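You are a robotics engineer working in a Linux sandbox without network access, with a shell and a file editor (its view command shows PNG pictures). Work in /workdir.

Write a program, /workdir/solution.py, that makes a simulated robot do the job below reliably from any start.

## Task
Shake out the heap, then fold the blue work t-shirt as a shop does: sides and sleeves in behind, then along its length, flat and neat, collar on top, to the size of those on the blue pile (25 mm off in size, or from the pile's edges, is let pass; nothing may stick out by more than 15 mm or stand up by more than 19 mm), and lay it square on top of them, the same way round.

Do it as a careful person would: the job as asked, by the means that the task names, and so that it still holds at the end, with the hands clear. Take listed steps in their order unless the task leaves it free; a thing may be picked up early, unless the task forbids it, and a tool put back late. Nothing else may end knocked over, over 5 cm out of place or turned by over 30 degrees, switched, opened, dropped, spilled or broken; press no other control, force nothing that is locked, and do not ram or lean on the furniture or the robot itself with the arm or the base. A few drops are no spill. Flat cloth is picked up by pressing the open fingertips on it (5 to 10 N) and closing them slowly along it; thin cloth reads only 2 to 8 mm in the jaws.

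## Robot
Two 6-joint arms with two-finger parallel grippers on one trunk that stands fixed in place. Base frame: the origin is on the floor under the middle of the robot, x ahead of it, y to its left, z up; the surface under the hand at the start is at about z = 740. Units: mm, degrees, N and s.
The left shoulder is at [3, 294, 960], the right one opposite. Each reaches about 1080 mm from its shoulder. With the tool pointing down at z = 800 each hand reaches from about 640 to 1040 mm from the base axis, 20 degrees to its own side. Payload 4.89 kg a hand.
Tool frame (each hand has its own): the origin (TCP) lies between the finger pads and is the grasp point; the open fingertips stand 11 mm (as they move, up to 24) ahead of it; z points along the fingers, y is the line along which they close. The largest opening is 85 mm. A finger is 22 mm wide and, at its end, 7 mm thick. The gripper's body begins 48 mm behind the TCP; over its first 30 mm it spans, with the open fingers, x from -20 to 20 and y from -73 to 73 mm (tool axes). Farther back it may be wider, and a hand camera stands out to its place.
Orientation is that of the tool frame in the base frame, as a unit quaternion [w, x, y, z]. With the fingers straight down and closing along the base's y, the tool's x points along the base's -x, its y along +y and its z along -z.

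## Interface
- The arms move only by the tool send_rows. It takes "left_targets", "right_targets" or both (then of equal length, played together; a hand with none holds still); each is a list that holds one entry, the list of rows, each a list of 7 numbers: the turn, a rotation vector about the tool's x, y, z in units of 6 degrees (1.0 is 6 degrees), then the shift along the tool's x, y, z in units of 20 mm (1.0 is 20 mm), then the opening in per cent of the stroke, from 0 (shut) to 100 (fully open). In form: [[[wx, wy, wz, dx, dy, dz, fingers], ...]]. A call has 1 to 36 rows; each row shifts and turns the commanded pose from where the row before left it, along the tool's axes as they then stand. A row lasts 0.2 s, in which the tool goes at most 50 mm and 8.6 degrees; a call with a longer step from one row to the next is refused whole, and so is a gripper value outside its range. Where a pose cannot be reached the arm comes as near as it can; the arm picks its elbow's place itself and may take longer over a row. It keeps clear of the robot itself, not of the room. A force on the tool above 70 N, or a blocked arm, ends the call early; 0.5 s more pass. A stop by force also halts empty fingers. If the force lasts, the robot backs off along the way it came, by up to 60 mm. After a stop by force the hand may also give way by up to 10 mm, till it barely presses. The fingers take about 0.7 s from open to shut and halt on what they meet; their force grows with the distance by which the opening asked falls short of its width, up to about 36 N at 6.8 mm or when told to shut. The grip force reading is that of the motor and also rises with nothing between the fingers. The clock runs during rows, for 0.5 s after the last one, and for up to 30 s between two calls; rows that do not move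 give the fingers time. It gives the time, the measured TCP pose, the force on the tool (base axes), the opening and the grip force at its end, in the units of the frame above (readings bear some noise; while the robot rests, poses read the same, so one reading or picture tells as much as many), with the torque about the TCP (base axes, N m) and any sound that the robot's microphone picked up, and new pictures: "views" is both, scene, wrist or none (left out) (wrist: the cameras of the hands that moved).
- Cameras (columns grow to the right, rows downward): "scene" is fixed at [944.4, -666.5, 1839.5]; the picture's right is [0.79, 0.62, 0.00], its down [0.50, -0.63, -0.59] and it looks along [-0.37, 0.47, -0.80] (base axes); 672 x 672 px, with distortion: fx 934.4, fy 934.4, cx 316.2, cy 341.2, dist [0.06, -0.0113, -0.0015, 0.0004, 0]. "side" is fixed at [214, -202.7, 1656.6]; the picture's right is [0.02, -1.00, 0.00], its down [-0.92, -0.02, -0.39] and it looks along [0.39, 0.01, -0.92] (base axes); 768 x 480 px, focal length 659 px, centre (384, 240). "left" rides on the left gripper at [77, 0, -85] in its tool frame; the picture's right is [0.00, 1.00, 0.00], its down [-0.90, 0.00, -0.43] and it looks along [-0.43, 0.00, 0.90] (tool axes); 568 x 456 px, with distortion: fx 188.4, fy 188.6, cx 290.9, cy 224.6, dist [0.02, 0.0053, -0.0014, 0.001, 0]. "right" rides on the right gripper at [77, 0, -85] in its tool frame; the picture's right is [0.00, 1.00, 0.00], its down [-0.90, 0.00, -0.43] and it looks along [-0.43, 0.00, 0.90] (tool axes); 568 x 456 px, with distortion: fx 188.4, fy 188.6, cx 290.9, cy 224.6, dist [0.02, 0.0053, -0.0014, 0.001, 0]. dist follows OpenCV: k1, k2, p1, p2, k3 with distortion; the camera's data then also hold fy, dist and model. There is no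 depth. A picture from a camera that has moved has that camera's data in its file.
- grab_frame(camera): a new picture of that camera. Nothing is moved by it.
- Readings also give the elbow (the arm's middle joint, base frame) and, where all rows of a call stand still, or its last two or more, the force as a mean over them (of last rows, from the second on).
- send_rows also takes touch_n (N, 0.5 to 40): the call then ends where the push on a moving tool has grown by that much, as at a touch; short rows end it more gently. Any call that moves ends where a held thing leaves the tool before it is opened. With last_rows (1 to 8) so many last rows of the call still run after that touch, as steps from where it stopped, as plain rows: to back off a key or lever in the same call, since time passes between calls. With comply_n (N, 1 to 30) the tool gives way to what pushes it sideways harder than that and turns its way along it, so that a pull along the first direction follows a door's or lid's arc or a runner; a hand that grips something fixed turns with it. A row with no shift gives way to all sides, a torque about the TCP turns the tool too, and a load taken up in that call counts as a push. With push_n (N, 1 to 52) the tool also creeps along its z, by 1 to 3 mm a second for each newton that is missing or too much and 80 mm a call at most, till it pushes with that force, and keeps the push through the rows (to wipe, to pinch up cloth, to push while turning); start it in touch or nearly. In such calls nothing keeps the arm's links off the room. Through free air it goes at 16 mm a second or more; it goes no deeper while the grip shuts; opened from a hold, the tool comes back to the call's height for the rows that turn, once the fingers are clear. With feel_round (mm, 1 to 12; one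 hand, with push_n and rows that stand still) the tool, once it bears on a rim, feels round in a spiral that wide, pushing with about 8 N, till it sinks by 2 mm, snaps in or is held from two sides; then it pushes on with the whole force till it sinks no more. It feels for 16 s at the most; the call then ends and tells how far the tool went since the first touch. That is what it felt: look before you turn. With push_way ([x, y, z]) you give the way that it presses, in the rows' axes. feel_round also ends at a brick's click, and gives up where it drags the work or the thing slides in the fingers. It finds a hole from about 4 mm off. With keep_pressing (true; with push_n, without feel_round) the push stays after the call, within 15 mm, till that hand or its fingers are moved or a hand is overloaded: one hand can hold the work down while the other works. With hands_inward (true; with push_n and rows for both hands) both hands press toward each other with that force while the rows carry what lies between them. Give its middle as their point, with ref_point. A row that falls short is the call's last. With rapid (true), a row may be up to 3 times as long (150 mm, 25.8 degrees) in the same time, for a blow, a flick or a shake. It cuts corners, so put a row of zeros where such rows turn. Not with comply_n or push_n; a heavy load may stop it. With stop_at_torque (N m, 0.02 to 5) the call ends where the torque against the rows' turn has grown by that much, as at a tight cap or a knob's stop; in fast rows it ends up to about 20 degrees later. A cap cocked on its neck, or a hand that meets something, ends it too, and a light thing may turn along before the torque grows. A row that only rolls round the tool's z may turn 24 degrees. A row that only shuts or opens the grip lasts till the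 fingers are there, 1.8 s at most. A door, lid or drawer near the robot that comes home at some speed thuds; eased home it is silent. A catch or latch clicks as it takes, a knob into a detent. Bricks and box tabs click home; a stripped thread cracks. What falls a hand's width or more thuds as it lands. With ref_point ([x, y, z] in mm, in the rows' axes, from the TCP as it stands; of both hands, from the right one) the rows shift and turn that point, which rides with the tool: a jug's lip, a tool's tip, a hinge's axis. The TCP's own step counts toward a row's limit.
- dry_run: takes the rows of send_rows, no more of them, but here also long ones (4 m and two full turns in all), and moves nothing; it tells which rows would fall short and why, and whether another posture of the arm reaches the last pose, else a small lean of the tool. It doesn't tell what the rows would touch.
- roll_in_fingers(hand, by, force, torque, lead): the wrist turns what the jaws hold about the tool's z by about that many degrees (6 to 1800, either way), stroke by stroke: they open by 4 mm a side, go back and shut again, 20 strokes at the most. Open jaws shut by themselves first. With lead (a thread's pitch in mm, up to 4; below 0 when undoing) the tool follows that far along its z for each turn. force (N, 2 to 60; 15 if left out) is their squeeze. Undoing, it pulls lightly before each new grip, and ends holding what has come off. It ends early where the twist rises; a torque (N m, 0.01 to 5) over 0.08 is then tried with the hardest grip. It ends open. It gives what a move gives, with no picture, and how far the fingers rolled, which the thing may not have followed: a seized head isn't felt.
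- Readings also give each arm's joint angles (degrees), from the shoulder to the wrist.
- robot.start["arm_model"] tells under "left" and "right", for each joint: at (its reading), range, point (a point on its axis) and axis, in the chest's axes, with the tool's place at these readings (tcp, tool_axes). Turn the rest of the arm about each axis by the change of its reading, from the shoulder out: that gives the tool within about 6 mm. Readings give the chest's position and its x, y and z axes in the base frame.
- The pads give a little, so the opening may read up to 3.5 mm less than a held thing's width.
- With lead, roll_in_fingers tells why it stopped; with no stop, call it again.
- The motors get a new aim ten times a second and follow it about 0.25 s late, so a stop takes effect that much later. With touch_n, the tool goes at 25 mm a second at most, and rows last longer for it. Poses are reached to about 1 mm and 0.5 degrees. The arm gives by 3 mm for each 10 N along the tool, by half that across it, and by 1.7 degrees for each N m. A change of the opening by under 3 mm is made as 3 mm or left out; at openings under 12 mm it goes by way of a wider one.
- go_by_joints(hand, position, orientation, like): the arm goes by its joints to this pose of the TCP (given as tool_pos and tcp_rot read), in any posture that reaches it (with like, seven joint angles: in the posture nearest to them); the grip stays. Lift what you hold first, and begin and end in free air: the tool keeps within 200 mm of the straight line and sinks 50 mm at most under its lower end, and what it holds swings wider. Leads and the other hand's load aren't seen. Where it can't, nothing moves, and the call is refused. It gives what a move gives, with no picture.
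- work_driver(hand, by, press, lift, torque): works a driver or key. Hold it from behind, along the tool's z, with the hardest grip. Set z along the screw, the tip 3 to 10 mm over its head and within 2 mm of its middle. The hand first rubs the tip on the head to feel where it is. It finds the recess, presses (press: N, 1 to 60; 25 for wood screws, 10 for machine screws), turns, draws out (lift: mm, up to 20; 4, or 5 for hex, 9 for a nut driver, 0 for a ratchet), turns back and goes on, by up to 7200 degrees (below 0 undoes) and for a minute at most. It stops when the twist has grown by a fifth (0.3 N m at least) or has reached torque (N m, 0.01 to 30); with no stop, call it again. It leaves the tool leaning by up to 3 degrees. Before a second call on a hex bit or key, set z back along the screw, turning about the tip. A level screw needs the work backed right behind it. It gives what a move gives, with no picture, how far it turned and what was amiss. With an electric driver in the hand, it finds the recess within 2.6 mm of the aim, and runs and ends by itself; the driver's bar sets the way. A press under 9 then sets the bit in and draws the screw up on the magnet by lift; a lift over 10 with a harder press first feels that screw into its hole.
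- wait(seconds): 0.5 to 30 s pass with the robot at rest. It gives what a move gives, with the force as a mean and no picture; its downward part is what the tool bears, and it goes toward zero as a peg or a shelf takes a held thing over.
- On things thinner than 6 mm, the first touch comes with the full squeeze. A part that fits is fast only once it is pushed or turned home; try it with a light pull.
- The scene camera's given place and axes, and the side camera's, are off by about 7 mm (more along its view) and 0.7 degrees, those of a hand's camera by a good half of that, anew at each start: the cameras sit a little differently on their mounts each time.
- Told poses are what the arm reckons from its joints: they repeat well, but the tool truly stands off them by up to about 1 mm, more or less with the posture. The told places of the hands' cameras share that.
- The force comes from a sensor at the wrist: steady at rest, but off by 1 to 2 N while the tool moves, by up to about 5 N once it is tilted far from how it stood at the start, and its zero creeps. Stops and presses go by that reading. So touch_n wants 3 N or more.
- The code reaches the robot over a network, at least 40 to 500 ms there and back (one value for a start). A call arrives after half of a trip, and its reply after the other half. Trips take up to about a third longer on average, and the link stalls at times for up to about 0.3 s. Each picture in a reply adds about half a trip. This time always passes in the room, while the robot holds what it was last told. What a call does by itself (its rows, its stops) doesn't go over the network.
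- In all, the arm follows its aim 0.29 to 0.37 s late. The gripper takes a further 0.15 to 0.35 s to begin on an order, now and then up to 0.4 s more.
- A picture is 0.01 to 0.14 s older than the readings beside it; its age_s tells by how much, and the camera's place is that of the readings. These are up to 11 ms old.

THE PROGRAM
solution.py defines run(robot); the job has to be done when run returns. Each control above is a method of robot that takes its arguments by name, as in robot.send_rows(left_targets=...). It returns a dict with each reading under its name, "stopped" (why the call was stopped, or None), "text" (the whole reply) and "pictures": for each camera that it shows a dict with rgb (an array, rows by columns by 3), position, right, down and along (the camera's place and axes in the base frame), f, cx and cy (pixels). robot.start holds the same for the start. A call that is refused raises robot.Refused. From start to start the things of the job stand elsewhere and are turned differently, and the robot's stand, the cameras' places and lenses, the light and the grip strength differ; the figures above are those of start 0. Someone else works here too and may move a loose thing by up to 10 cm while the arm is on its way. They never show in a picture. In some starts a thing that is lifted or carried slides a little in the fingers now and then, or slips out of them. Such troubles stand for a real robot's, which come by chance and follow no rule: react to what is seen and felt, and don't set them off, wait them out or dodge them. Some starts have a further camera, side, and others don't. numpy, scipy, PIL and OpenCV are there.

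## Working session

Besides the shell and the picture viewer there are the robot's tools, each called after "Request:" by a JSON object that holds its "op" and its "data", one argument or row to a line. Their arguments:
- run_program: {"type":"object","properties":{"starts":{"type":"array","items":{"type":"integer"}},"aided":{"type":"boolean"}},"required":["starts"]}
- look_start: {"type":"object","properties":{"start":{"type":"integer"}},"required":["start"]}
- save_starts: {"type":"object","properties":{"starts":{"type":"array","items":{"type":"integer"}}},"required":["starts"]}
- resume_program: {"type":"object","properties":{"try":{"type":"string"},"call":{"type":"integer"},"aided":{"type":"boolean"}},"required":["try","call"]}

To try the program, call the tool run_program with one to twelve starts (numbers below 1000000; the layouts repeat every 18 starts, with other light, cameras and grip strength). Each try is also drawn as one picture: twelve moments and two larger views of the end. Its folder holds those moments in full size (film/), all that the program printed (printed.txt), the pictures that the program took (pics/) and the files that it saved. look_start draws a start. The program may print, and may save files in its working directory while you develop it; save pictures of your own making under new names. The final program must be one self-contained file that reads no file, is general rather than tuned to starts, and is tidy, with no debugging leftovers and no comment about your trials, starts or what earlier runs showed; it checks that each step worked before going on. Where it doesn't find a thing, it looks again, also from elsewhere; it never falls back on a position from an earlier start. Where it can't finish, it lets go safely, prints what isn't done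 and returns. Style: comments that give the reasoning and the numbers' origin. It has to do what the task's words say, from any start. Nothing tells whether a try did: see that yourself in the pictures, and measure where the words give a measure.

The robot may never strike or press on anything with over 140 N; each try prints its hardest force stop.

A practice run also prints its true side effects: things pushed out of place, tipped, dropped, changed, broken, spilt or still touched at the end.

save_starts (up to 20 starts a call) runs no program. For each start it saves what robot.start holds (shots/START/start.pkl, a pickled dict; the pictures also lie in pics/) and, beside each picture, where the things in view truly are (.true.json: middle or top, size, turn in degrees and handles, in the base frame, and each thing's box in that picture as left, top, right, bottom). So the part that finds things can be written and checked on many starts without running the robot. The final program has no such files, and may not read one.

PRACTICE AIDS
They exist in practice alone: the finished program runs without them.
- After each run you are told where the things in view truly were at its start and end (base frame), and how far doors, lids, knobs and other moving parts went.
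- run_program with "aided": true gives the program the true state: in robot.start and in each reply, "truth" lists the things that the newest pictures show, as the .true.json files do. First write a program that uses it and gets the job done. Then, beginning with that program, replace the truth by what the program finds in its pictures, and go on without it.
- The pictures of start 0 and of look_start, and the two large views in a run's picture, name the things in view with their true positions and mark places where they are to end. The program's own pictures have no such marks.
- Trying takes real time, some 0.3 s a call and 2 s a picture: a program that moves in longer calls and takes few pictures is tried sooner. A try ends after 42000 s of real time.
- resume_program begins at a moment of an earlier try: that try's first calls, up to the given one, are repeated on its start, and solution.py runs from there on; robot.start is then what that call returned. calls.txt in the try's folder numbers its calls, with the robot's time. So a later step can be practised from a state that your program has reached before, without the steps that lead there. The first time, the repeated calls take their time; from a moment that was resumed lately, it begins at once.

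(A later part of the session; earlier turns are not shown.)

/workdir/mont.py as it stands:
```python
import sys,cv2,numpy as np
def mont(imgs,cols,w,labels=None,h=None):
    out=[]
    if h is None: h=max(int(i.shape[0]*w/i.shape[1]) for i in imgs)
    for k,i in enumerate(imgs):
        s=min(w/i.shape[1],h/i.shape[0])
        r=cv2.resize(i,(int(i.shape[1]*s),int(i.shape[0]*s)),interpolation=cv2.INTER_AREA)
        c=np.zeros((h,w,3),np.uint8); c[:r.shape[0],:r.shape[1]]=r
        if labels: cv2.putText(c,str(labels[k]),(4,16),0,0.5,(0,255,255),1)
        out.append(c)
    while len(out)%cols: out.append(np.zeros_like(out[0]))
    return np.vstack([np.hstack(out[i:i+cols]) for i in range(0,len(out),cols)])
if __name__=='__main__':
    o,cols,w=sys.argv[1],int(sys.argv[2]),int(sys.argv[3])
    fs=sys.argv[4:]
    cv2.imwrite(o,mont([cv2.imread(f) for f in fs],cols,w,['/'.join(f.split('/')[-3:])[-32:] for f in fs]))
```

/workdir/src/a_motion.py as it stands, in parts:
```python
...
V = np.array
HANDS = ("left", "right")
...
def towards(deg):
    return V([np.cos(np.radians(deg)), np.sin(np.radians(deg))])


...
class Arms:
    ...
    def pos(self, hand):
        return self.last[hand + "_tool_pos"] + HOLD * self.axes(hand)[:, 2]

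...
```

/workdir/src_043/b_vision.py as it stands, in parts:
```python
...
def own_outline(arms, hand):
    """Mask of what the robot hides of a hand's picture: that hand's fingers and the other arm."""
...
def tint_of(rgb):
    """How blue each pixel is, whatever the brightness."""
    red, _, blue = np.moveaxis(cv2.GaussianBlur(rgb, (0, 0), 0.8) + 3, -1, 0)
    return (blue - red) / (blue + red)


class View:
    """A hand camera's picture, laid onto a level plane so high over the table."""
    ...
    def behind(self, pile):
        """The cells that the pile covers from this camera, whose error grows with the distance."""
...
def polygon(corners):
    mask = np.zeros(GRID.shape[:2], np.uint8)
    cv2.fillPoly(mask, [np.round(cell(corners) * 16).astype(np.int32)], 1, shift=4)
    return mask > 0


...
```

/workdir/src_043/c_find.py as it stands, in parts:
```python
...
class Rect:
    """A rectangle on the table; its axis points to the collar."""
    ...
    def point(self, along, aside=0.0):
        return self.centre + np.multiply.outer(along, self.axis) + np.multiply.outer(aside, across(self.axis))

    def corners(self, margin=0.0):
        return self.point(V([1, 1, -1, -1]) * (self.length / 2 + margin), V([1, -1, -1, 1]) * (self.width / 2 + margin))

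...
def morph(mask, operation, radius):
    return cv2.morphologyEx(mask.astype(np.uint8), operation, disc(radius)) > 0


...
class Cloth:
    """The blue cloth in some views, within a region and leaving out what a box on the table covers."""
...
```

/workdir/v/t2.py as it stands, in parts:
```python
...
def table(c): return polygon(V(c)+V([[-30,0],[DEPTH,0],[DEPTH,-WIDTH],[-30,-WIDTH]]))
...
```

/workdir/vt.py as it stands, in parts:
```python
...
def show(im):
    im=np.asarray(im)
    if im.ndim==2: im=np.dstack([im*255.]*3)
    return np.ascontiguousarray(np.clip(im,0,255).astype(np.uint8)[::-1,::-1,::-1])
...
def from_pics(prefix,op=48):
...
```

```bash
cd /workdir; sed -n 290,545p src/d_job.py
```

```text
        # The pinches are at least as far apart along the cloth as they are now.
        self.span, self.twist = self.grip_line()[2] - 20, dict(left=-90, right=-90)
        self.go(dict(right=dict(p=at(self.arms.pos("right"), 80))), self.line(middle, high))
        # No two ends of the shirt are more than 770 mm apart. Some slack keeps the shake from tearing it out of the jaws.
        self.stretch(770)
        self.span -= 30
        self.shake(self.line(middle, high))
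        self.span += 24
        # The hem lands first, far out; the left hand keeps off the rack there and comes nearer the table's edge later.
        self.go(*[self.line(self.spot(x, -aside - self.span / 2), height)
                  for x, aside, height in ((590, 190, 556), (320, 145, 276), (85, 100, 40))])
        self.release(["right"], then=dict(right=self.lookout("right", 340, -520)), look=True)

    def flat_place(self):
        """Where the neck is to lie and the heading of the hem from it, so that both hands reach the hem."""
        def effort(place):
            body = Rect(place[0] + LENGTH / 2 * towards(place[1]), -towards(place[1]), LENGTH, HEM)
            hem = [("left", -HEM / 2), ("right", HEM / 2), ("right", STRIP / 2)]
            total = sum(self.arms.effort(hand, at(body.point(INSET - LENGTH / 2, aside), 6)) for hand, aside in hem)
            # For the side folds the left hand has to get under the right arm.
            (near, radii, _), (far, _, _) = [arm_shape(hand, at(body.point(side * 300, STRIP / 2), 60), posture(place[1])[None])
                                             for hand, side in zip(HANDS, (1, -1))]
            usual = np.linalg.norm(place[0] - self.spot(50, -370 - 2 * place[1]))
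            return total + crowding(arms_gap(near, far[0], radii))[0] + (place[1] / 8) ** 2 + (usual / 30) ** 2
        # The shirt has to hang in front of the robot's beam, which ends at x = 165.
        return min(((self.spot(x, y - 2 * angle), angle) for x in range(0, 121, 15) for y in (-370, -340)
                    for angle in range(0, -21, -5) if self.spot(x, 0)[0] > 275 or x == 120), key=effort)

    def lay_flat(self, hem):
        """Hangs the shirt from the hem's corners and lays it down collar first, which draws it smooth."""
        ahead = -across(unit(hem[0] - hem[1]))
        self.pinch_tips({hand: (end, unit(ahead + side * across(ahead))) for hand, end, side in zip(HANDS, hem, (1, -1))})
        middle, angle, _ = self.grip_line()
        neck, way = self.flat_place()
        start = max(-90, 235 - neck[0])

        def above(along, height):
            return self.line(neck + along * towards(way), height, way + 90)
        self.go(self.line(middle - 20 * ahead, 96, angle), above(start + 100, 676), above(start, 676))
        self.stretch(HEM)
        # Let go under that pull, a corner would spring back and flip over.
        self.span -= 12
        self.go(above(10, 616), above(LENGTH - 65, 46), above(LENGTH - 25, 6))
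        self.release(HANDS)

    def fold_sides(self, body):
        """Lifts the shirt by its right fold line, so that this side hangs behind, and lays it down in an S.

        The left side lands first, on the way out; the way back lays the chest over it and the right side under it.
        """
        # The fold rolls outward of the pinches.
        line, right = STRIP / 2 - 5, across(body.axis)
        ends = dict(left=(body.point(LENGTH / 2 - 20, line), body.axis), right=(body.point(-LENGTH / 2, line), -body.axis))
        rolls, close = self.hover({hand: (end - INSET * out, heading(-body.axis)) for hand, (end, out) in ends.items()},
                                  {hand: [end, end + 10 * out] for hand, (end, out) in ends.items()})
        # From close by, the collar's points (68 mm from the middle) and the side seam show where the line runs.
        collar = V([close["left"].tip_near(place, body.axis)[0] for place in body.point(LENGTH / 2 + 10, V([-68, 68]))])
        seam = line + close["right"].edge(body.point(V([50, 80, 110]) - LENGTH / 2, line), right, 160)
        off = dict(left=body.local(collar)[:, 1].mean(), right=np.median(seam) - HEM / 2)
        points = {}
        for hand, (end, out) in ends.items():
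            end = end + (off[hand] if abs(off[hand]) < 45 else 0) * right
            gap = close[hand].edge(end - 55 * out, out, 110)[0] - 55
            if not abs(gap) < 45:
                raise Trouble("the shirt's edge is not where it was seen")
            points[hand] = end + (gap - INSET) * out
        self.pinch(points, rolls, 3.0)
        middle, angle, span = self.grip_line()
        angle %= 360
        # The pinches draw some cloth in, and 12 mm more make the line taut.
        self.span = span + 12
        # The hem is to end 12 mm short of the pile, with the left hand still over the table.
        left = self.pile.corners()[:, 1].max() + 12 + INSET + self.span - self.arms.corner[1]
        end = self.spot(70, np.clip(left, -80, -20) - self.span / 2)
        inward = -across(body.axis)
        # At the turn the chest hangs straight over the left fold; 495 mm of cloth hang from the hands in all.
        turn, low = STRIP + 10, STRIP
        hang = end + (turn + low - 495, 0)
        centre = middle + STRIP / 2 * inward

        def lifted(point, height, part, **leg):
            return self.line(point, height, angle + part * (90 - angle), **leg)

        def laid(ahead, height, **leg):
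            return self.line(end + (ahead, 0), height, **leg)
        self.go(lifted(middle, 36, 0, step=20), lifted(middle + 60 * inward + 30 * body.axis, 156, 0.09, step=30),
                lifted(centre + 0.22 * (hang - centre), 306, 0.33, step=35),
                lifted(centre + 0.65 * (hang - centre), 456, 0.67, step=35), lifted(hang, 526, 1, step=25), dict(rows=4))
        self.go(self.line(hang, 490, step=20), laid(turn, low, step=30), laid(turn - 50, low - 15, step=25),
                laid(20, 30, step=30), laid(0, 6, step=15))
        self.release(HANDS, way=(-20, 0))

    def fold_length(self, strip):
        """Lifts the strip by its fold line, so that the hem's end hangs behind, and lays both halves on the pile."""
        along = LENGTH / 2 - PRINT - FOLD_AT
        outs = dict(left=across(strip.axis), right=-across(strip.axis))
        places = strip.point(along + np.linspace(-30, 30, 7))
        reach = V([np.median(self.cloth.edge(places, out, 200)) for out in outs.values()])
        if np.isnan(reach).any():
            reach = np.full(2, strip.width / 2)
        edges = {hand: strip.point(along) + far * outs[hand] for hand, far in zip(HANDS, reach)}
        # So far in, the jaws also take the folded-in side, and the rim outside them is too short to droop.
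        inset = 56 + 0.15 * (reach.sum() - 270)
        rolls, close = self.hover({hand: (edges[hand] - inset * out, heading(strip.axis) - 90) for hand, out in outs.items()},
                                  {hand: [edges[hand]] for hand in HANDS})
        for hand, out in outs.items():
            off = np.median(close[hand].edge(edges[hand] - 50 * out + np.outer([-15, 0, 15], strip.axis), out, 90)) - 50
            if not abs(off) < 25:
                raise Trouble("the strip is no longer where it was seen")
            edges[hand] = edges[hand] + off * out
        points = {hand: edges[hand] - inset * out for hand, out in outs.items()}
        self.pinch(points, rolls, 6.0, DEEP_PINCH)
        # The chest and the back alone read 3.5 mm; with the folded-in side they read 5 to 8.
        for _ in range(2):
            thin = [hand for hand in HANDS if self.arms.width(hand) < 4.8]
            if thin:
                self.holding -= set(thin)
                points.update({hand: points[hand] + 10 * outs[hand] for hand in thin})
                self.go(dict({hand: dict(open=DEEP_PINCH) for hand in thin}, rows=3))
                self.pinch({hand: points[hand] for hand in thin}, rolls, 6.0, DEEP_PINCH + 8)
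        self.span += 3
        self.lay_on_pile()

    def lay_on_pile(self):
        """Lands both ends at the pile's far edge and draws the fold toward the near one, as it comes down."""
        middle, angle, _ = self.grip_line()
        angle %= 360
        square = heading(self.pile.axis) + 90

        def lifted(point, height, part, **leg):
            return self.line(point, height, angle + part * (square - angle), stiff=STIFF * (height > 100), **leg)

        def laid(along, height, **leg):
            return self.line(self.pile.point(along), PILE_TOP + height, square, stiff=STIFF, **leg)
        hang = self.pile.point(LANDING - 10)
        self.go(lifted(middle, 40, 0, step=20), lifted(middle, 230, 0, step=35),
                lifted(middle + 0.15 * (hang - middle), 420, 0.28, step=35),
                lifted(middle + 0.78 * (hang - middle), 430, 0.8, step=35),
                laid(LANDING, 372, step=20), dict(rows=3, stiff=STIFF))
        self.covered = True
        # The hands sink as far as they go back, so the cloth is neither dragged nor pushed together.
        self.release(HANDS, laid(LANDING, 338, step=15), laid(LANDING - 35, 305, step=20), laid(17, 173, step=30),
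                     laid(-108, 58, step=30), laid(-150, 27, step=15), opening=16, way=-20 * self.pile.axis)

    def reach_lacking(self):
        """How much margin the left arm lacks to hold the shirt over the pile's far end."""
        place = at(self.pile.point(LANDING, 80), PILE_TOP + 372)
        return 2 - arm_shape("left", place, posture(-90, *LEANS.T))[2].max()

    def nudge_pile(self):
        """Draws the pile's far left corner a little toward the robot, which turns its far end to the left hand."""
        before, axes = self.pile, posture(heading(self.pile.axis))
        # The finger meets the sloping shoulder 12 mm in; each further mm gains 3 of margin and shifts the pile by 0.8.
        depth = 12 + min(self.reach_lacking() / 3 + 3, 25, (NUDGE + 4 - self.nudged) / 0.8)
        start, end = [before.point(before.length / 2 + ahead, aside) for ahead, aside in ((50, 112), (-depth, 147))]
        back = end + 25 * before.axis
        self.go(dict(left=self.lookout("left", 219, -150)),
                *[dict(right=dict(p=at(point, height), axes=axes, open=0), step=step) for point, height, step
                  in ((start, 110, 46), (start, 5, 20), (end, 5, 8), (back, 5, 20), (back, 110, 30))])
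        after = self.measure(before)
        self.nudged += max(np.linalg.norm(after.centre - before.centre), 5) if after else 0.8 * (depth - 12)
        self.pile = after or before

    def peak(self):
        """How high the shirt stands over the pile. Leant by 66 degrees, a hand has its camera level with the top."""
        park = dict(left=self.lookout("left", 219, -200), right=self.lookout("right", 219, -900))
        ways = [(hand, [dict(p=at(self.pile.centre - 290 * towards(way), height), axes=posture(way, 66, way), open=85)
                        for height in (200, 108)]) for hand in HANDS for way in range(-110, -69, 5)]

        def cost(hand, pose):
            return self.arms.pair_costs({h: (way["p"], way["axes"][None], 0) for h, way in {**park, hand: pose}.items()})
        hand, (above, level) = min(ways, key=lambda way: sum(cost(way[0], pose) for pose in way[1]))
        self.go({OTHER[hand]: park[OTHER[hand]]}, {hand: above}, {hand: level}, look=True)
        camera = self.arms.last["pictures"][hand]
        self.go({hand: above}, park)
        return peak_height(camera, self.pile)

    def flaws(self):
        """What is wrong with the shirt on the pile, by the task's measures."""
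        pile, cloths = self.pile, list(self.look_down(self.pile, PILE_TOP + 14))
        centres = [cloth.print_centre(cloth.mask) for cloth in cloths]
        # Neatly laid, the print lies 60 mm behind the middle.
        if any(centre is None for centre in centres) or (abs(pile.local(np.mean(centres, 0)) - (-60, 0)) > 36).any():
            return ["it does not lie square on the pile"]
        extents = np.mean([np.percentile(pile.local(cloth.points), (0, 100), axis=0) for cloth in cloths], 0)
        # With its collar, a shirt on the pile measures 372 by 286 mm, and its middle lies 7 mm farther out.
        if (abs(extents - (7, 0)) - (186, 143)).max() > 25:
            return ["it hangs over the pile's edge"]
        width, bulge = np.mean([long_sides(cloth, pile) for cloth in cloths], 0)
        if width > 286 + 25 or bulge > 15:
            return ["it is too wide, or a part of it sticks out"]
        # Eight to ten plies of 3 mm put its top about 28 mm over the pile.
        return [] if abs(self.peak() - 28) <= 19 else ["it does not lie flat on the pile"]

    def take_off(self, misses):
        """Takes the shirt back by a corner of its fold; a sleeve then hangs lowest and is the end to begin with."""
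        point = self.pile.point(-135 + 50 * misses, 90 - 30 * misses)
        self.pinch(dict(right=point), dict(right=heading(self.pile.axis) - 90), PILE_TOP + 22, turns=(0, 45, 90))
        self.put_down(["right"])
        self.best_end = 0

    def next_step(self, cloth, afresh):
        """Does what the state of the loose shirt calls for, or begins afresh."""
        # Lying flat it covers 0.95 of its length times its width, with the shoulders still folded over under 0.8.
        flat = cloth.area > 0.85 * LENGTH * HEM
        for step, find, likely in ((self.fold_length, find_strip, True), (self.fold_sides, find_flat, flat),
                                   (self.lay_flat, find_hem, not flat)):
            found = likely and not afresh and find(cloth)
            if found:
                return step(found)
        if flat:
            # If it lies on its face, beginning with the sleeve on the right turns it over.
            self.best_end = -125 if cloth.print_centre(cloth.mask) is None else 105
        return self.spread(cloth)

    def work(self):
        """Looks and acts in turn, so that each look checks the step before it. Gives what is left undone."""
        failures, undone = 0, ["the shirt is not folded"]
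        for rounds_left in range(ROUNDS, 0, -1):
            try:
                if self.table is None:
                    self.find_room()
                if failures and self.let_go():
                    self.best_end = 180
                # If trouble lasts, the next looks are from other places.
                cloth = self.overview((0, 0, -60, 60)[failures % 4])
                if cloth is None:
                    undone = self.flaws()
                    # From a heap of its own making, folding anew may take ten rounds.
                    if not undone or rounds_left <= 10:
                        return undone
                    print(f"Folding it anew: {'; '.join(undone)}.")
                    self.take_off(min(failures, 2))
                    undone = ["the shirt is not folded"]
                elif self.reach_lacking() > 0 and self.nudged < NUDGE and not self.covered:
                    self.nudge_pile()
                else:
                    self.next_step(cloth, failures >= 3)
                failures = 0
            except Trouble as trouble:
                print(f"Trying again: {trouble}.")
                failures += 1
        return undone


def run(robot):
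    job = Job(robot)
    undone = job.work()
    try:
        job.let_go()
    except Trouble as trouble:
        undone.append(f"the hands may not be clear ({trouble})")
    print(f"Not done: {'; '.join(undone)}." if undone else "The shirt lies folded on the pile.")
```

```bash
cd /workdir; cat src/a_motion.py
```

```text
"""Shakes out a t-shirt, folds it as a shop does and lays it on the pile.

Each fold is made by lifting the shirt along the fold's line, so that what is to go behind hangs behind:
  1. shake it out by its sleeves and lay it down with the hem open,
  2. hang it from the hem and lay it flat on its back,
  3. fold both sides and sleeves in behind,
  4. fold it along its length, onto the pile.
The hand cameras look before each step, and what they see decides the step, so a step that failed is repeated.
At the end the shirt is measured against the pile and, if need be, folded anew.
Units are mm, degrees and N. Heights count from the table's top.
"""
from collections import namedtuple

import cv2
import numpy as np
from scipy import ndimage, optimize
from scipy.spatial import distance
from scipy.spatial.transform import Rotation

V = np.array
HANDS = ("left", "right")
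OTHER = {"left": "right", "right": "left"}
UP = V([0.0, 0.0, 1.0])
SHOULDER = {"left": V([60.0, 420.0, 960.0]), "right": V([60.0, -420.0, 960.0])}   # where the first two axes cross
TOP = 740.0                      # height of the table, from the robot's description
DEPTH, WIDTH = 820.0, 1142.0     # the table, measured in rectified pictures
HOLD = 24.0                      # pinched cloth leaves the shut fingertips so far ahead of the TCP; positions mean this point


class Trouble(Exception):
    """A step did not work; the caller may try again."""


def unit(v):
    v = V(v, float)
    return v / max(np.linalg.norm(v), 1e-9)


def heading(v):
    return float(np.degrees(np.arctan2(v[1], v[0])))


def towards(deg):
    return V([np.cos(np.radians(deg)), np.sin(np.radians(deg))])


def wrap(deg, period=360.0):
    return (deg + period / 2) % period - period / 2


def at(xy, height):
    """The point so high over a place on the table."""
    return V([xy[0], xy[1], TOP + height])


# ---------------------------------------------------------------- arms and room

def posture(roll=0.0, lean=0.0, azimuth=0.0):
    """Tool axes: pointing down, rolled about the vertical, then leant toward an azimuth."""
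    e = np.stack(np.broadcast_arrays(azimuth, -V(lean), V(roll) - azimuth), -1)
    return Rotation.from_euler("ZYZ", e, degrees=True).as_matrix() @ np.diag([-1.0, 1.0, -1.0])


def roll_of(axes):
    q = Rotation.from_matrix(axes @ np.diag([-1.0, 1.0, -1.0])).as_quat()
    return wrap(float(np.degrees(2 * np.arctan2(q[2], q[3]))))


def bearing(hand, p):
    return heading(p - SHOULDER[hand])


def arm_shape(hand, p, axes):
    """Balls that cover the arm (n x m x 3, radii m) and its margin to the joint limits, for n tool poses.

    Link lengths come from robot.start["arm_model"]; the elbow is up, as at the start.
    """
    s = 1 if hand == "left" else -1
    base = SHOULDER[hand]
    x, y, z = axes[:, :, 0], axes[:, :, 1], axes[:, :, 2]
    p = p - HOLD * z
    w3 = p - 242 * z
    d = w3 - base
    r = np.hypot(d[:, 0], d[:, 1])
    a = np.arctan2(d[:, 1], d[:, 0]) + s * np.arcsin(134 / np.maximum(r, 135))
    out = np.stack([np.cos(a), np.sin(a), 0 * a], 1)
    inward = s * np.stack([np.sin(a), -np.cos(a), 0 * a], 1)
    zr, zi = (z * out).sum(1), (z * inward).sum(1)
    n = np.maximum(np.hypot(zr, z[:, 2]), 1e-6)
    link = (zr[:, None] * UP - z[:, 2:] * out) / n[:, None]
    w2 = w3 - 100 * link
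    w1 = w2 - 127 * inward
    er, eu = ((w1 - base) * out).sum(1), w1[:, 2] - base[2]
    reach = np.hypot(er, eu)
    q3 = np.arccos(np.clip((reach ** 2 - 425 ** 2 - 392 ** 2) / (2 * 425 * 392), -1, 1))
    q2 = np.arctan2(er, eu) - np.arctan2(392 * np.sin(q3), 425 + 392 * np.cos(q3))
    q4 = np.degrees(q2 + q3 + np.arctan2(link[:, 2], (link * out).sum(1)))
    q5 = np.degrees(np.arctan2(n, zi))
    q6 = np.degrees(np.arctan2((np.cross(link, x) * z).sum(1), -(link * x).sum(1)))
    elbow = base + 425 * (np.sin(q2)[:, None] * out + np.cos(q2)[:, None] * UP) + 7 * inward
    parts = [(base + 138 * inward,) * 2 + (87, 1), (base + 138 * inward, elbow + 131 * inward, 72, 5),
             (elbow, elbow, 64, 1), (elbow, w1, 46, 7),
             (w1 - 18 * inward, w2, 50, 3), (w2 - 15 * link, w3, 48, 3), (w3 - 15 * z, p - 105 * z, 46, 4),
             (p - 55 * z - 45 * y, p - 55 * z + 45 * y, 27, 3), (p + 77 * x - 90 * z,) * 2 + (26, 1),
             (p + 8 * z,) * 2 + (16, 1)]
    balls = np.stack([u + (w - u) * t for u, w, _, k in parts for t in np.linspace(0, 1, k)], 1)
    radii = V([float(rad) for _, _, rad, k in parts for _ in range(k)])
    # A degree from a limit counts as 3 mm; the wrist also stays 20 degrees off its straight (singular) pose.
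    margin = np.min([2 * (815 - reach), r - 198, 3 * (163 - np.degrees(q3)), 3 * (q5 - 20), 3 * (162 - q5),
                     3 * (170 - abs(q6)), 3 * (q4 + 20), 3 * (250 - q4)], 0)
    return balls, radii, margin


# Keep-out boxes from the table's near left corner (x ahead, y left, z from the floor), triangulated with
# the hand cameras: back wall, right wall, the rack on the left, the wall shelf, its two brackets, and the
# motorbike that stands on a lift behind the left elbow.
ROOM = V([[[DEPTH, -3000, 0], [3000, 3000, 3000]], [[-3000, -3000, 0], [3000, -WIDTH, 3000]],
          [[360, 8, 0], [900, 900, 1780]], [[588, -1050, 1455], [900, -95, 2300]],
          [[680, -241, 1320], [900, -211, 1460]], [[680, -935, 1320], [900, -905, 1460]],
          [[-1200, 70, 1100], [-420, 2500, 1900]]], float)


def room_gap(balls, radii, corner):
    q = balls - V([corner[0], corner[1], 0.0])
    gap = np.min([np.linalg.norm(np.maximum(np.maximum(lo - q, q - hi), 0), axis=2) for lo, hi in ROOM], 0)
    # All but the fingertips stay off the table; its height is known well, so 20 mm of the margin are waived.
    over = balls[:, :-1, 2] - radii[:-1] - TOP + 20
    return np.minimum((gap - radii).min(1), over.min(1))


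def arms_gap(a, b, radii):
    """Least distance between each of the shapes a and the one shape b; both are known well, so 20 mm are added."""
    gaps = distance.cdist(b, a.reshape(-1, 3)) - radii[:, None]
    return (gaps.min(0).reshape(len(a), -1) - radii).min(1) + 20


def crowding(gap):
    """Cost of a clearance: none from 45 mm on, steep below 15 mm."""
    return (np.maximum(45 - gap, 0) / 15) ** 2 + 3 * np.maximum(15 - gap, 0)


LEANS = V([(0, 0)] + [(t, a) for t in range(12, 97, 12) for a in range(-180, 180, 45 if t < 20 else 20)], float)
Pose = namedtuple("Pose", "p axes opening leg")


def finger_reach(opening):
    """How far the fingertips stand ahead of the TCP: 11 mm open, 24 mm shut, on the arc of their linkage."""
    return float(np.interp(opening, [0, 25, 40, 60, 75, 85], [24, 24, 22.8, 19, 14.5, 11]))


class Arms:
    """Moves both hands along straight legs and leans the tools so that the arms clear the room."""

    def __init__(self, robot):
        self.robot, self.last = robot, robot.start
        self.opening = {h: min(self.width(h), 85.0) for h in HANDS}
        self.corner = None

    def pos(self, hand):
        return self.last[hand + "_tool_pos"] + HOLD * self.axes(hand)[:, 2]

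    def axes(self, hand):
        return Rotation.from_quat(np.roll(self.last[hand + "_tcp_rot"], -1)).as_matrix()

    def width(self, hand):
        return self.last[hand + "_gripper_width"]

    def shut(self, hand):
        """Even four plies read under 10 mm."""
        return self.width(hand) < 12

    def cost(self, hand, p, axes):
        balls, radii, margin = arm_shape(hand, p, axes)
        return crowding(room_gap(balls, radii, self.corner)) + crowding(margin)

    def effort(self, hand, p):
        """How hard a point is to reach with a lean that still allows a pinch."""
        leans = LEANS[LEANS[:, 0] <= 36]
        return float((self.cost(hand, p, posture(0, *leans.T)) + (leans[:, 0] / 15) ** 2).min())

    def pair_costs(self, ways):
        """For poses {hand: (places, axes, costs)}, the cost of each left one with each right one."""
        ways = {**{hand: (self.pos(hand), self.axes(hand)[None], 0) for hand in HANDS}, **ways}
        own = [cost + self.cost(hand, p, axes) for hand, (p, axes, cost) in ways.items()]
        (left, radii, _), (right, _, _) = [arm_shape(hand, *way[:2]) for hand, way in ways.items()]
        return own[0][:, None] + own[1] + crowding(V([arms_gap(right, balls, radii) for balls in left]))

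    def easiest(self, ways):
        """The numbers of the poses that best clear the room and each other."""
        costs = self.pair_costs(ways)
        return {hand: i for hand, i in zip(HANDS, np.unravel_index(costs.argmin(), costs.shape)) if hand in ways}

    def _knots(self, legs, piece):
        """Cuts the legs into pieces, at whose ends the lean can be chosen."""
        # Jaws that are shut stay so, even if a call that ended early was to open them.
        now = {h: dict(p=self.pos(h), roll=roll_of(self.axes(h)), axes=self.axes(h),
                       open=0.0 if self.shut(h) else self.opening[h]) for h in HANDS}
        knots = [dict(now)]
        for number, leg in enumerate(legs):
            end = {}
            for h in HANDS:
                way = leg.get(h, {})
                axes = way.get("axes", None if "p" in way or "roll" in way else "keep")
                roll = roll_of(axes) if isinstance(axes, np.ndarray) else way.get("roll", now[h]["roll"])
                end[h] = dict(p=V(way.get("p", now[h]["p"]), float), roll=roll, axes=axes,
                              open=way.get("open", now[h]["open"]))
            # The last joint cannot pass half a turn from the way the arm points.
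            rolls = {h: [bearing(h, w["p"]) + wrap(w["roll"] - bearing(h, w["p"])) for w in (now[h], end[h])]
                     for h in HANDS}
            n = 1 + int(max(max(np.linalg.norm(end[h]["p"] - now[h]["p"]) / piece, np.ptp(rolls[h]) / 60) for h in HANDS))
            for i in range(1, n + 1):
                # A row may be 50 mm long.
                knot = dict(leg=number, step=leg.get("step", 46.0), rows=leg.get("rows", 1) / n, stiff=leg.get("stiff", 0))
                for h in HANDS:
                    a, b = now[h], end[h]
                    free = i < n and not isinstance(b["axes"], str)
                    knot[h] = dict(b, p=a["p"] + (b["p"] - a["p"]) * i / n, axes=None if free else b["axes"],
                                   roll=np.interp(i, (0, n), rolls[h]))
                knots.append(knot)
            now = end
        return knots

    @staticmethod
    def _choices(before, way, last, stiff):
        """The tool axes that a hand may have at a knot, and the cost of turning from each of the last ones to each."""
        if isinstance(way["axes"], str):
            return last, np.where(np.eye(len(last)), 0, np.inf)
        axes = posture(way["roll"], *LEANS.T) if way["axes"] is None else way["axes"][None]
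        trace = last.reshape(-1, 9) @ axes.reshape(-1, 9).T
        turn = np.degrees(np.arccos(np.clip((trace - 1) / 2, -1, 1)))
        easy = 14 + np.linalg.norm(way["p"] - before["p"]) / 8
        # Stiff cloth bends over a fingertip, but it buckles if the pads turn in its plane.
        aslant = axes[:, :2, 2] @ towards(way["roll"]) if stiff else 0
        return axes, (turn / easy) ** 2 + 3.5 * (1 + axes[:, 2, 2]) + 45 * aslant ** 2

    def _lean(self, knots):
        """The cheapest chain of tool axes for both hands over the knots: clear, upright and without quick turns."""
        options, total, back = [[knots[0][h]["axes"][None] for h in HANDS]], np.zeros((1, 1)), []
        for before, knot in zip(knots, knots[1:]):
            axes, turns = zip(*[self._choices(before[h], knot[h], last, knot["stiff"])
                                for h, last in zip(HANDS, options[-1])])
            by_right = total[:, :, None] + turns[1]
            by_left = by_right.min(1)[:, None] + turns[0][:, :, None]
            total = by_left.min(0) + self.pair_costs({h: (knot[h]["p"], a, 0) for h, a in zip(HANDS, axes)})
            options.append(axes)
            back.append((by_left.argmin(0), by_right.argmin(1)))
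        picks = [np.unravel_index(total.argmin(), total.shape)]
        for from_left, from_right in back[::-1]:
            left = from_left[picks[0]]
            picks.insert(0, (left, from_right[left, picks[0][1]]))
        return {h: [axes[i][pick[i]] for axes, pick in zip(options, picks)] for i, h in enumerate(HANDS)}

    def _track(self, legs, turn, piece):
        """The pose of each row for the hands that move, and the least clearance to the room, the limits and each other."""
        knots = self._knots(legs, piece)
        moving = [h for h in HANDS if any(h in leg for leg in legs)]
        chain = self._lean(knots)
        track = {h: [] for h in HANDS}
        for i, (a, b) in enumerate(zip(knots, knots[1:])):
            for h in HANDS:
                # A lean toward the cloth's faces must not shift the place where stiff cloth bends down.
                face = np.append(towards(b[h]["roll"] + 90), 0)
                b[h]["p"] = b[h]["p"] - b["stiff"] * (chain[h][i + 1][:, 2] @ face) * face
            spin = {h: Rotation.from_matrix(chain[h][i].T @ chain[h][i + 1]).as_rotvec() for h in HANDS}
            n = int(np.ceil(max([b["rows"]] + [np.linalg.norm(b[h]["p"] - a[h]["p"]) / b["step"] for h in HANDS]
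                                + [np.degrees(np.linalg.norm(spin[h])) / turn for h in HANDS])))
            for h in HANDS:
                track[h] += [Pose(a[h]["p"] + (b[h]["p"] - a[h]["p"]) * k / n,
                                  chain[h][i] @ Rotation.from_rotvec(spin[h] * k / n).as_matrix(), b[h]["open"], b["leg"])
                             for k in range(1, n + 1)]
        shapes = {h: arm_shape(h, V([pose.p for pose in track[h]]), V([pose.axes for pose in track[h]])) for h in HANDS}
        radii = shapes["left"][1]
        gaps = dict(room=min(room_gap(shapes[h][0], radii, self.corner).min() for h in moving),
                    limits=min(shapes[h][2].min() for h in moving),
                    arms=min(arms_gap(a[None], b, radii)[0] for a, b in zip(shapes["left"][0], shapes["right"][0])))
        return {h: track[h] for h in moving}, gaps

    def plan(self, legs, turn):
        """Where the way is tight, shorter pieces keep the arms from cutting corners."""
        plans = []
        for piece in (140, 70, 40):
            plans.append(self._track(legs, turn, piece))
            # The robot stops its arms at a gap of about 12 mm.
            if plans[-1][1]["arms"] > 22 and min(plans[-1][1].values()) > 12:
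                break
        return max(plans, key=lambda plan: min(plan[1].values()))

    def move(self, *legs, look=False, retries=2, **options):
        """Plans some legs and goes along them; with look, the last call brings the hands' pictures.

        For each hand a leg may give p, roll or axes, and open (mm). It may also give step (mm a row), rows (at
        least so many) and stiff (how many mm the held cloth stands out straight before it bends).
        """
        # A row may turn 8.6 degrees, a rapid one three times as much.
        track, gaps = self.plan(legs, 16.0 if options.get("rapid") else 8.3)
        now = [arm_shape(h, self.pos(h), self.axes(h)[None]) for h in track]
        # An arm that already stands too near may still move away.
        if gaps["room"] < min([3] + [room_gap(balls, radii, self.corner)[0] - 1 for balls, radii, _ in now]):
            raise Trouble("no way that is clear of the furniture")
        if min(gaps["limits"], gaps["arms"]) < -40:
            raise Trouble("no way that the arms can go")
        steps = next(iter(track.values()))
        for first in range(0, len(steps), 36):
            call = {h + "_targets": [self._rows(h, poses, first)] for h, poses in track.items()}
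            if look and first + 36 >= len(steps):
                call["views"] = "wrist"
            self._call({**call, **options})
            if self.last["stopped"]:
                break
            # A row that falls short ends its call; what is left is then planned anew.
            off = np.max([[np.linalg.norm(self.pos(h) - pose.p) for pose in poses[first:first + 36]]
                          for h, poses in track.items()], 0)
            if off[-1] > 25:
                if not retries:
                    raise Trouble("an arm falls short of its aim")
                return self.move(*legs[steps[first + off.argmin()].leg:], look=look, retries=retries - 1, **options)
        return self.last

    def _rows(self, hand, poses, first):
        """One call's rows, each a step in the tool's axes, in units of 6 degrees, 20 mm and per cent of 85 mm."""
        p, axes = poses[first - 1][:2] if first else (self.pos(hand), self.axes(hand))
        rows = []
        for pose in poses[first:first + 36]:
            spin = Rotation.from_matrix(axes.T @ pose.axes).as_rotvec(degrees=True)
            shift = axes.T @ (pose.p - p - HOLD * (pose.axes - axes)[:, 2])
            rows.append([float(v) for v in (*spin / 6, *shift / 20, pose.opening / 0.85)])
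            p, axes, self.opening[hand] = pose[:3]
        return rows

    def send(self, hands, rows, **options):
        """The same rows, as they are, for some hands."""
        self._call({**{hand + "_targets": [rows] for hand in hands}, **options})
        self.opening.update({hand: rows[-1][6] * 0.85 for hand in hands})

    def _call(self, call):
        try:
            self.last = self.robot.send_rows(**call)
        except self.robot.Refused as refusal:
            raise Trouble(f"a move was refused ({refusal})")
```

View /workdir/runs/043_start154/film.png

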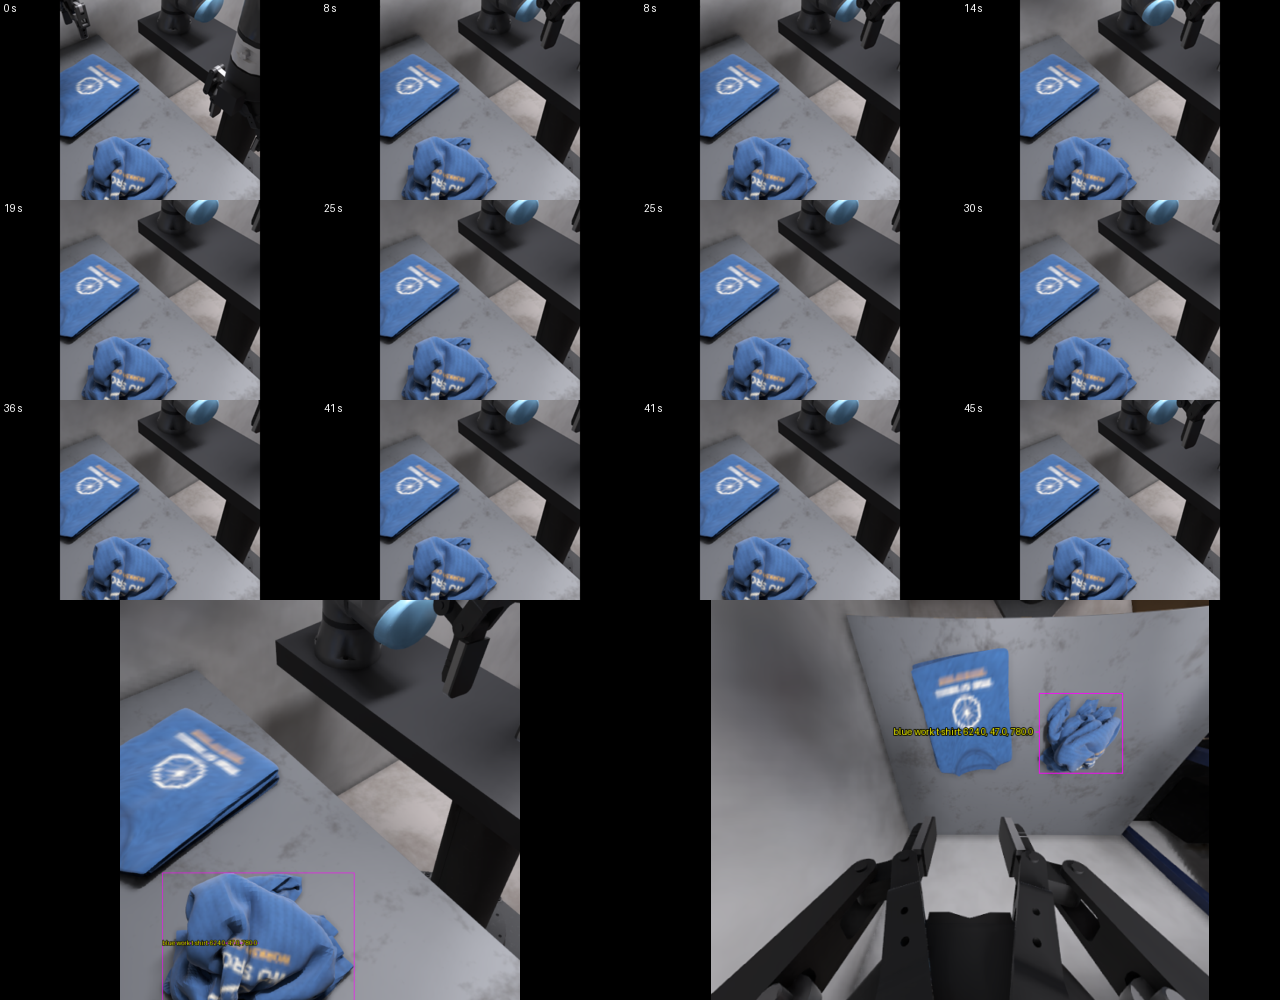

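```bash
cd /workdir; cat v/ov.py; cat vt.py; cat v/t2.py | head -30; cat build.py; cat runs/043_start154/calls.txt | cut -c1-200 | head -12; python v/ov.py 043_start154 | head
```

```text
# overviews of a final-build try
import sys,os; sys.path.insert(0,'/workdir')
from vt import *
from v.t2 import PIL,TAB,table
name=sys.argv[1]; d='/workdir/runs/'+name; st=int(name.split('start')[1]); p=PIL[st%18]
P=Rect(V(p[:2])-9*towards(p[2]+90),towards(p[2]+90),345,276); ims=[];lab=[];corner=None
for f in sorted(glob.glob(d+'/pics/*_left.json'))[1:]:
    n=os.path.basename(f)[:3]
    if not os.path.exists(f.replace('left','right')): continue
    A=from_pics(f'{name}/pics/{n}',50)
    if min(A.pos(h)[2] for h in HANDS)<1250: continue
    if corner is None:
        corner=find_table([View(A.last['pictures'][h],own_outline(A,h),0) for h in HANDS]); print('corner',corner,TAB[st%18]); continue
    if sys.argv[2:] and n not in sys.argv[2:]: continue
    vs=[View(A.last['pictures'][h],own_outline(A,h),3) for h in HANDS]; c=Cloth(vs,table(corner),P)
    if c.area<15000 or (ims and abs(c.area-la)<1500): continue
    la=c.area; ends=far_corners(c,0); hem = Rect(np.mean(ends, 0), -across(ends[0] - ends[1]), 0, np.linalg.norm(ends[0] - ends[1])); along = hem.local(c.points)[:, 0]
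    s,b=find_strip(c),c.area>266000 and find_flat(c)
    print(n,round(c.area/1000),'hem',find_hem(c) is not None,round(hem.width),round(heading(hem.axis)),round(along.max()),[round((abs(along + k) < 10).sum() * .2) for k in (30, 130, 200, 260)],'strip',bool(s),'flat',bool(b))
    w=V([v.seen+.02 for v in vs])[...,None]; im=np.ascontiguousarray((V([v.rgb for v in vs])*w).sum(0)/w.sum(0)*(.7+.7*c.seen[...,None]))
    im[c.mask^morph(c.mask,cv2.MORPH_ERODE,2)]=(255,0,0); line(im,P.corners()); [dot(im,e,(0,255,0)) for e in ends]; [line(im,r.corners()) for r in (s,b) if r]
    ims.append(show(crop(im,corner+(-40,-1000),corner+(760,40)))); lab.append(n)
cv2.imwrite('/workdir/v/a.png',mont(ims,min(len(ims),6),int(os.environ.get('W',300)),lab))
import sys,pickle,json,glob
sys.path.insert(0,'/workdir')
for f in ('a_motion','b_vision','c_find'): exec(open(f'/workdir/src/{f}.py').read())
from mont import mont
import geo
np.set_printoptions(precision=1,suppress=True,linewidth=170)
class R: pass
def arms_of(state):
    r=R(); r.start=state; return Arms(r)
def show(im):
    im=np.asarray(im)
    if im.ndim==2: im=np.dstack([im*255.]*3)
    return np.ascontiguousarray(np.clip(im,0,255).astype(np.uint8)[::-1,::-1,::-1])
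def dot(im,xy,c=(255,255,0),r=3): cv2.circle(im,tuple(int(round(v)) for v in cell(xy)),r,c,-1)
def line(im,pts,c=(255,255,0),closed=True): cv2.polylines(im,[np.round(cell(V(pts))).astype(np.int32)],closed,c,1)
def survey(i,n): return arms_of(pickle.load(open(glob.glob(f'/workdir/runs/01[78]_start{i}/{n}.pkl')[0],'rb')))
def crop(im,lo,hi):
    (c0,r0),(c1,r1)=cell(lo).astype(int),cell(hi).astype(int); return im[max(r0,0):r1,max(c0,0):c1]
def from_pics(prefix,op=48):
    import os
    st={'pictures':{}}
    M=V([[0,1,0],[-.9,0,-.43],[-.43,0,.9]])
    for h in HANDS:
        f=f'/workdir/runs/{prefix}_{h}.png'
        if os.path.exists(f):
            c=geo.load(f); st['pictures'][h]=c
            ax=Rotation.from_matrix(V([c['right'],c['down'],c['along']]).T@M)
            st[h+'_tool_pos']=V(c['position'])-ax.as_matrix()@V([77,0,-85]); st[h+'_tcp_rot']=np.roll(ax.as_quat(),1)
        else: st[h+'_tool_pos']=V([380,500,810.]); st[h+'_tcp_rot']=[0,0,1,0]
        st[h+'_gripper_width']=op
    return arms_of(st)
def bulge(c,P):
    try: return long_sides(c,P)[1]
    except Trouble: return -1
from vt import *
import time
TAB={0:(274,338),1:(372,543),2:(188,550),3:(324,496),4:(268,443),5:(274,345),6:(373,540),7:(276,347),8:(320,545),9:(274,442),10:(326,493),11:(222,391),12:(228,295),13:(322,502),14:(222,491),15:(274,436),16:(230,390),17:(373,545)}
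PIL={0:(537,-450,-95),1:(619,-309,-92),2:(409,-303,-94),3:(555,-354,-89),4:(496,-375,-90),5:(530,-496,-88),6:(629,-303,-95),7:(541,-549,-102),8:(590,-349,-77),9:(523,-349,-87),10:(578,-330,-80),11:(439,-493,-89),12:(446,-572,-87),13:(577,-324,-83),14:(468,-309,-96),15:(516,-371,-98),16:(465,-510,-86),17:(627,-258,-99)}
def table(c): return polygon(V(c)+V([[-30,0],[DEPTH,0],[DEPTH,-WIDTH],[-30,-WIDTH]]))
def margin(c,tip):
    depth = ndimage.distance_transform_edt(c.any & morph(c.mask, cv2.MORPH_DILATE, 50)); b=(ndimage.distance_transform_edt(depth < 0.6 * depth.max()) * CELL)[c.mask]
    return round(b.max()),round(b[np.linalg.norm(c.points-tip,axis=1)>70].max())
if __name__=='__main__':
  ims=[]
  for i in range(18):
    A=survey(i,'b'); t=time.time()
    hid={h:own_outline(A,h) for h in HANDS}
    reg=table(TAB[i])
    top=Cloth([View(A.last['pictures']['right'],hid['right'],30)],reg)
    p=find_pile(top)
    vs=[View(A.last['pictures'][h],hid[h],3) for h in HANDS]
    c=Cloth(vs,reg,p); tip,out=find_lobe(c); t=time.time()-t
    tr=A.last['truth'][0]
    print(i,'pile err',p.centre-PIL[i][:2],round(heading(p.axis)-PIL[i][2]-90,1),round(p.length),round(p.width),'ink',(top.ink&polygon(p.corners())).sum()*4,p.local(top.print_centre(polygon(p.corners()))),'lobe err',tip-tr['own_corners'][2][:2],'margin',margin(c,tip),'hem',find_hem(c),'strip',find_strip(c),round(t,2))
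    im=np.ascontiguousarray(vs[0].rgb*0.5+vs[1].rgb*.5)*1.3
    im[c.mask^morph(c.mask,cv2.MORPH_ERODE,2)]=(255,0,0); line(im,p.corners()); dot(im,tip,(0,255,0),2); line(im,[tip,tip+out*40],(0,255,0)); dot(im,tr['own_corners'][2][:2],(255,0,255),2)
    X0,YL=TAB[i]; ims.append(show(crop(im,(X0-20,YL-1100),(X0+600,YL-250))))
  cv2.imwrite('v/a.png',mont(ims,4,425,list(range(18))))
import sys
parts=[open(f'/workdir/src/{f}.py').read() for f in ('a_motion','b_vision','c_find','d_job')]
s=''.join(parts)
if 'final' not in sys.argv: s+=open('/workdir/src/z_dev.py').read()+'VARIANTS = '+repr(open('/workdir/src/variants.py').read())+'\n'
open('/workdir/solution.py','w').write(s)
1 2.6 s send_rows
2 4.4 s send_rows
3 8.0 s send_rows
4 13.7 s send_rows
5 16.6 s send_rows
6 17.7 s send_rows
7 19.1 s send_rows
8 20.7 s send_rows
9 22.1 s send_rows
10 23.2 s send_rows
11 24.6 s send_rows
12 26.2 s send_rows
corner [318. 490.] (326, 493)Traceback (most recent call last):
  File "/workdir/v/ov.py", line 23, in <module>
    cv2.imwrite('/workdir/v/a.png',mont(ims,min(len(ims),6),int(os.environ.get('W',300)),lab))
                                   ~~~~^^^^^^^^^^^^^^^^^^^^^^^^^^^^^^^^^^^^^^^^^^^^^^^^^^^^^^
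  File "/workdir/mont.py", line 4, in mont
    if h is None: h=max(int(i.shape[0]*w/i.shape[1]) for i in imgs)
                    ~~~^^^^^^^^^^^^^^^^^^^^^^^^^^^^^^^^^^^^^^^^^^^^
ValueError: max() iterable argument is empty
```

```bash
cd /workdir; cat > v/d154.py <<'E'
import sys,os; sys.path.insert(0,'/workdir')
from vt import *
from v.t2 import PIL,TAB,table
p=PIL[10]
P=Rect(V(p[:2])-9*towards(p[2]+90),towards(p[2]+90),345,276)
A=from_pics('043_start154/pics/002',50)
vs=[View(A.last['pictures'][h],own_outline(A,h),3) for h in HANDS]
c=Cloth(vs,table((318,490)),P); print(c.area)
ims=[]
for v in vs:
    ims+= [v.camera['rgb'][...,::-1].astype(np.uint8), show(v.rgb*(.6+.6*v.seen[...,None])), show(v.blue), show(v.behind(P))]
    print(Cloth([v],table((318,490)),P).area)
cv2.imwrite('v/a.png',mont(ims,4,420))
E
python v/d154.py
```

```text
4584.0
4584.0
44988.0
```

View /workdir/v/a.png

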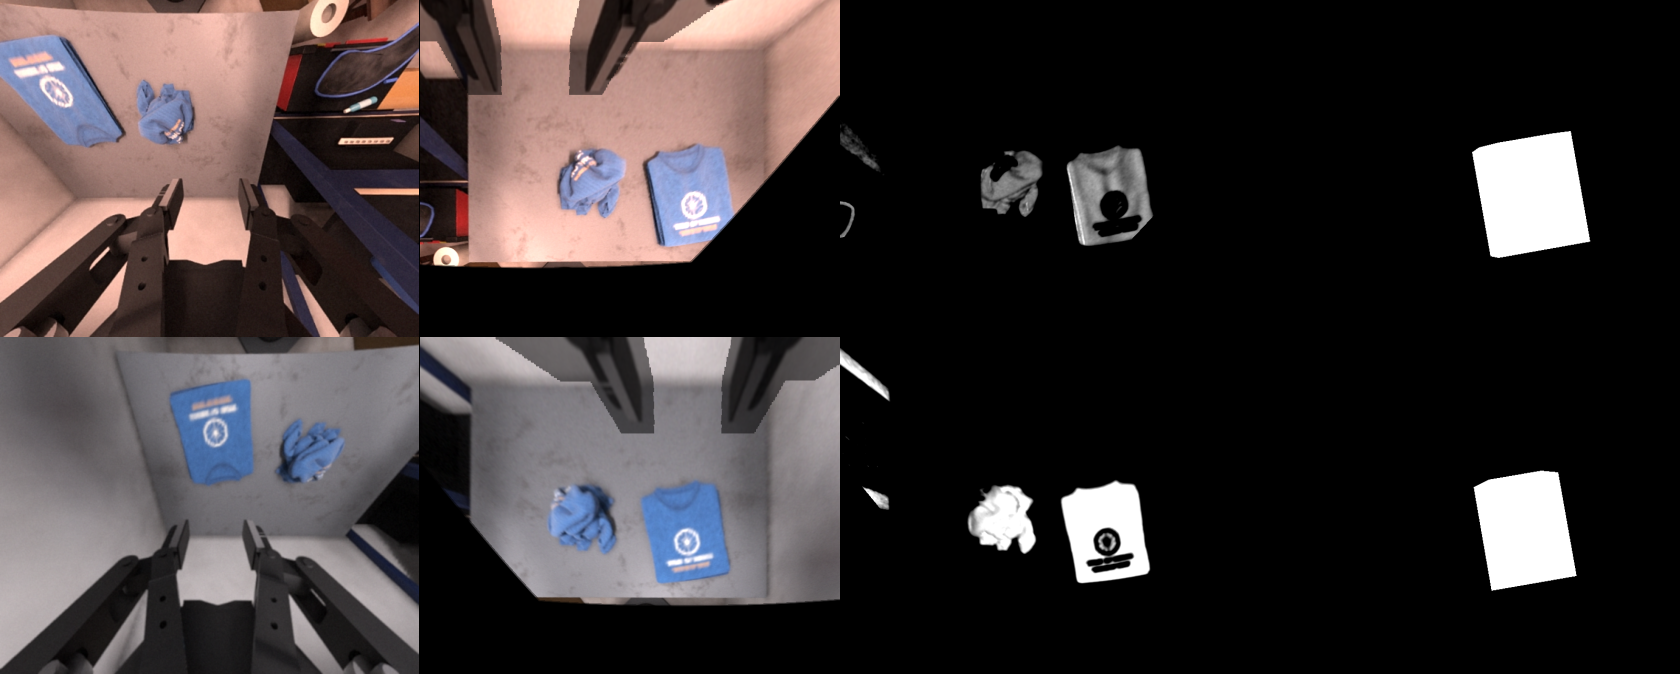

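```bash
cd /workdir; cat > v/col.py <<'E'
import sys,os; sys.path.insert(0,'/workdir')
from vt import *
from v.t2 import PIL,TAB,table
out=[];done=set()
for d in sorted(glob.glob('/workdir/runs/0*_start*'))[::-1]:
    name=os.path.basename(d)
    try: st=int(name.split('start')[1])
    except: continue
    if st in done or not (os.path.exists(d+'/pics/001_left.json') and os.path.exists(d+'/pics/001_right.json')): continue
    A=from_pics(name+'/pics/001',50)
    if min(A.pos(h)[2] for h in HANDS)<1200: continue
    done.add(st); p=PIL[st%18]; P=Rect(V(p[:2])-9*towards(p[2]+90),towards(p[2]+90),345,276)
    for h in HANDS:
        v=View(A.last['pictures'][h],own_outline(A,h),30); t=tint_of(v.rgb); T=table(TAB[st%18])&v.seen
        ch=polygon(Rect(P.point(70),P.axis,120,200).corners())&v.seen
        if ch.sum()<50: continue
        a,b=np.median(t[T]),np.median(t[ch]); g=T&(t<(a+b)/2)
        out.append((st,h=='left',a,b,b-a,np.percentile(t[ch],2)-a,np.std(t[morph(g,cv2.MORPH_ERODE,20)]),np.median(v.rgb[T].mean(1)),np.median(v.rgb[ch].mean(1))))
o=V(out); o=o[np.argsort(o[:,4])]; np.set_printoptions(precision=3)
print(len(o)); print(o[:12]); print(o[-5:]); print(np.percentile(o[:,2:],(0,5,50,95,100),axis=0))
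E
python v/col.py
```

```text
96
[[134.      1.     -0.011   0.302   0.314   0.084   0.013 119.456 119.049]
 [ 77.      1.      0.054   0.368   0.314   0.239   0.012 124.197 131.786]
 [114.      1.      0.015   0.329   0.314   0.106   0.016  91.148  99.661]
 [151.      1.     -0.039   0.275   0.315   0.259   0.014 131.615 121.058]
 [132.      1.     -0.004   0.311   0.315   0.261   0.007  91.589  99.747]
 [145.      1.      0.059   0.374   0.315   0.148   0.015  91.034  97.134]
 [109.      1.      0.05    0.366   0.316   0.251   0.017  89.695  95.09 ]
 [128.      1.      0.096   0.413   0.318   0.211   0.012 109.98  118.146]
 [ 88.      1.      0.031   0.349   0.318   0.277   0.012 124.409 118.299]
 [150.      1.     -0.014   0.304   0.318   0.249   0.016 101.641 109.839]
 [ 72.      1.      0.075   0.396   0.321   0.273   0.01  104.698 116.964]
 [149.      1.      0.052   0.373   0.321   0.271   0.011 121.339 126.229]]
[[ 92.      0.      0.047   0.434   0.388   0.333   0.009  79.858  85.625]
 [151.      0.     -0.009   0.379   0.388   0.336   0.011  86.73   73.938]
 [158.      0.     -0.008   0.381   0.389   0.349   0.025  88.617  92.36 ]
 [137.      0.     -0.01    0.382   0.391   0.335   0.031  89.654  79.927]
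 [ 83.      0.     -0.036   0.358   0.394   0.356   0.023  96.89   83.49 ]]
[[ -0.157   0.17    0.314   0.078   0.007  78.829  67.27 ]
 [ -0.042   0.291   0.315   0.142   0.008  85.851  78.115]
 [  0.009   0.366   0.346   0.277   0.013  97.104 101.284]
 [  0.071   0.43    0.387   0.345   0.024 124.25  126.87 ]
 [  0.111   0.461   0.394   0.356   0.031 136.06  142.078]]
```

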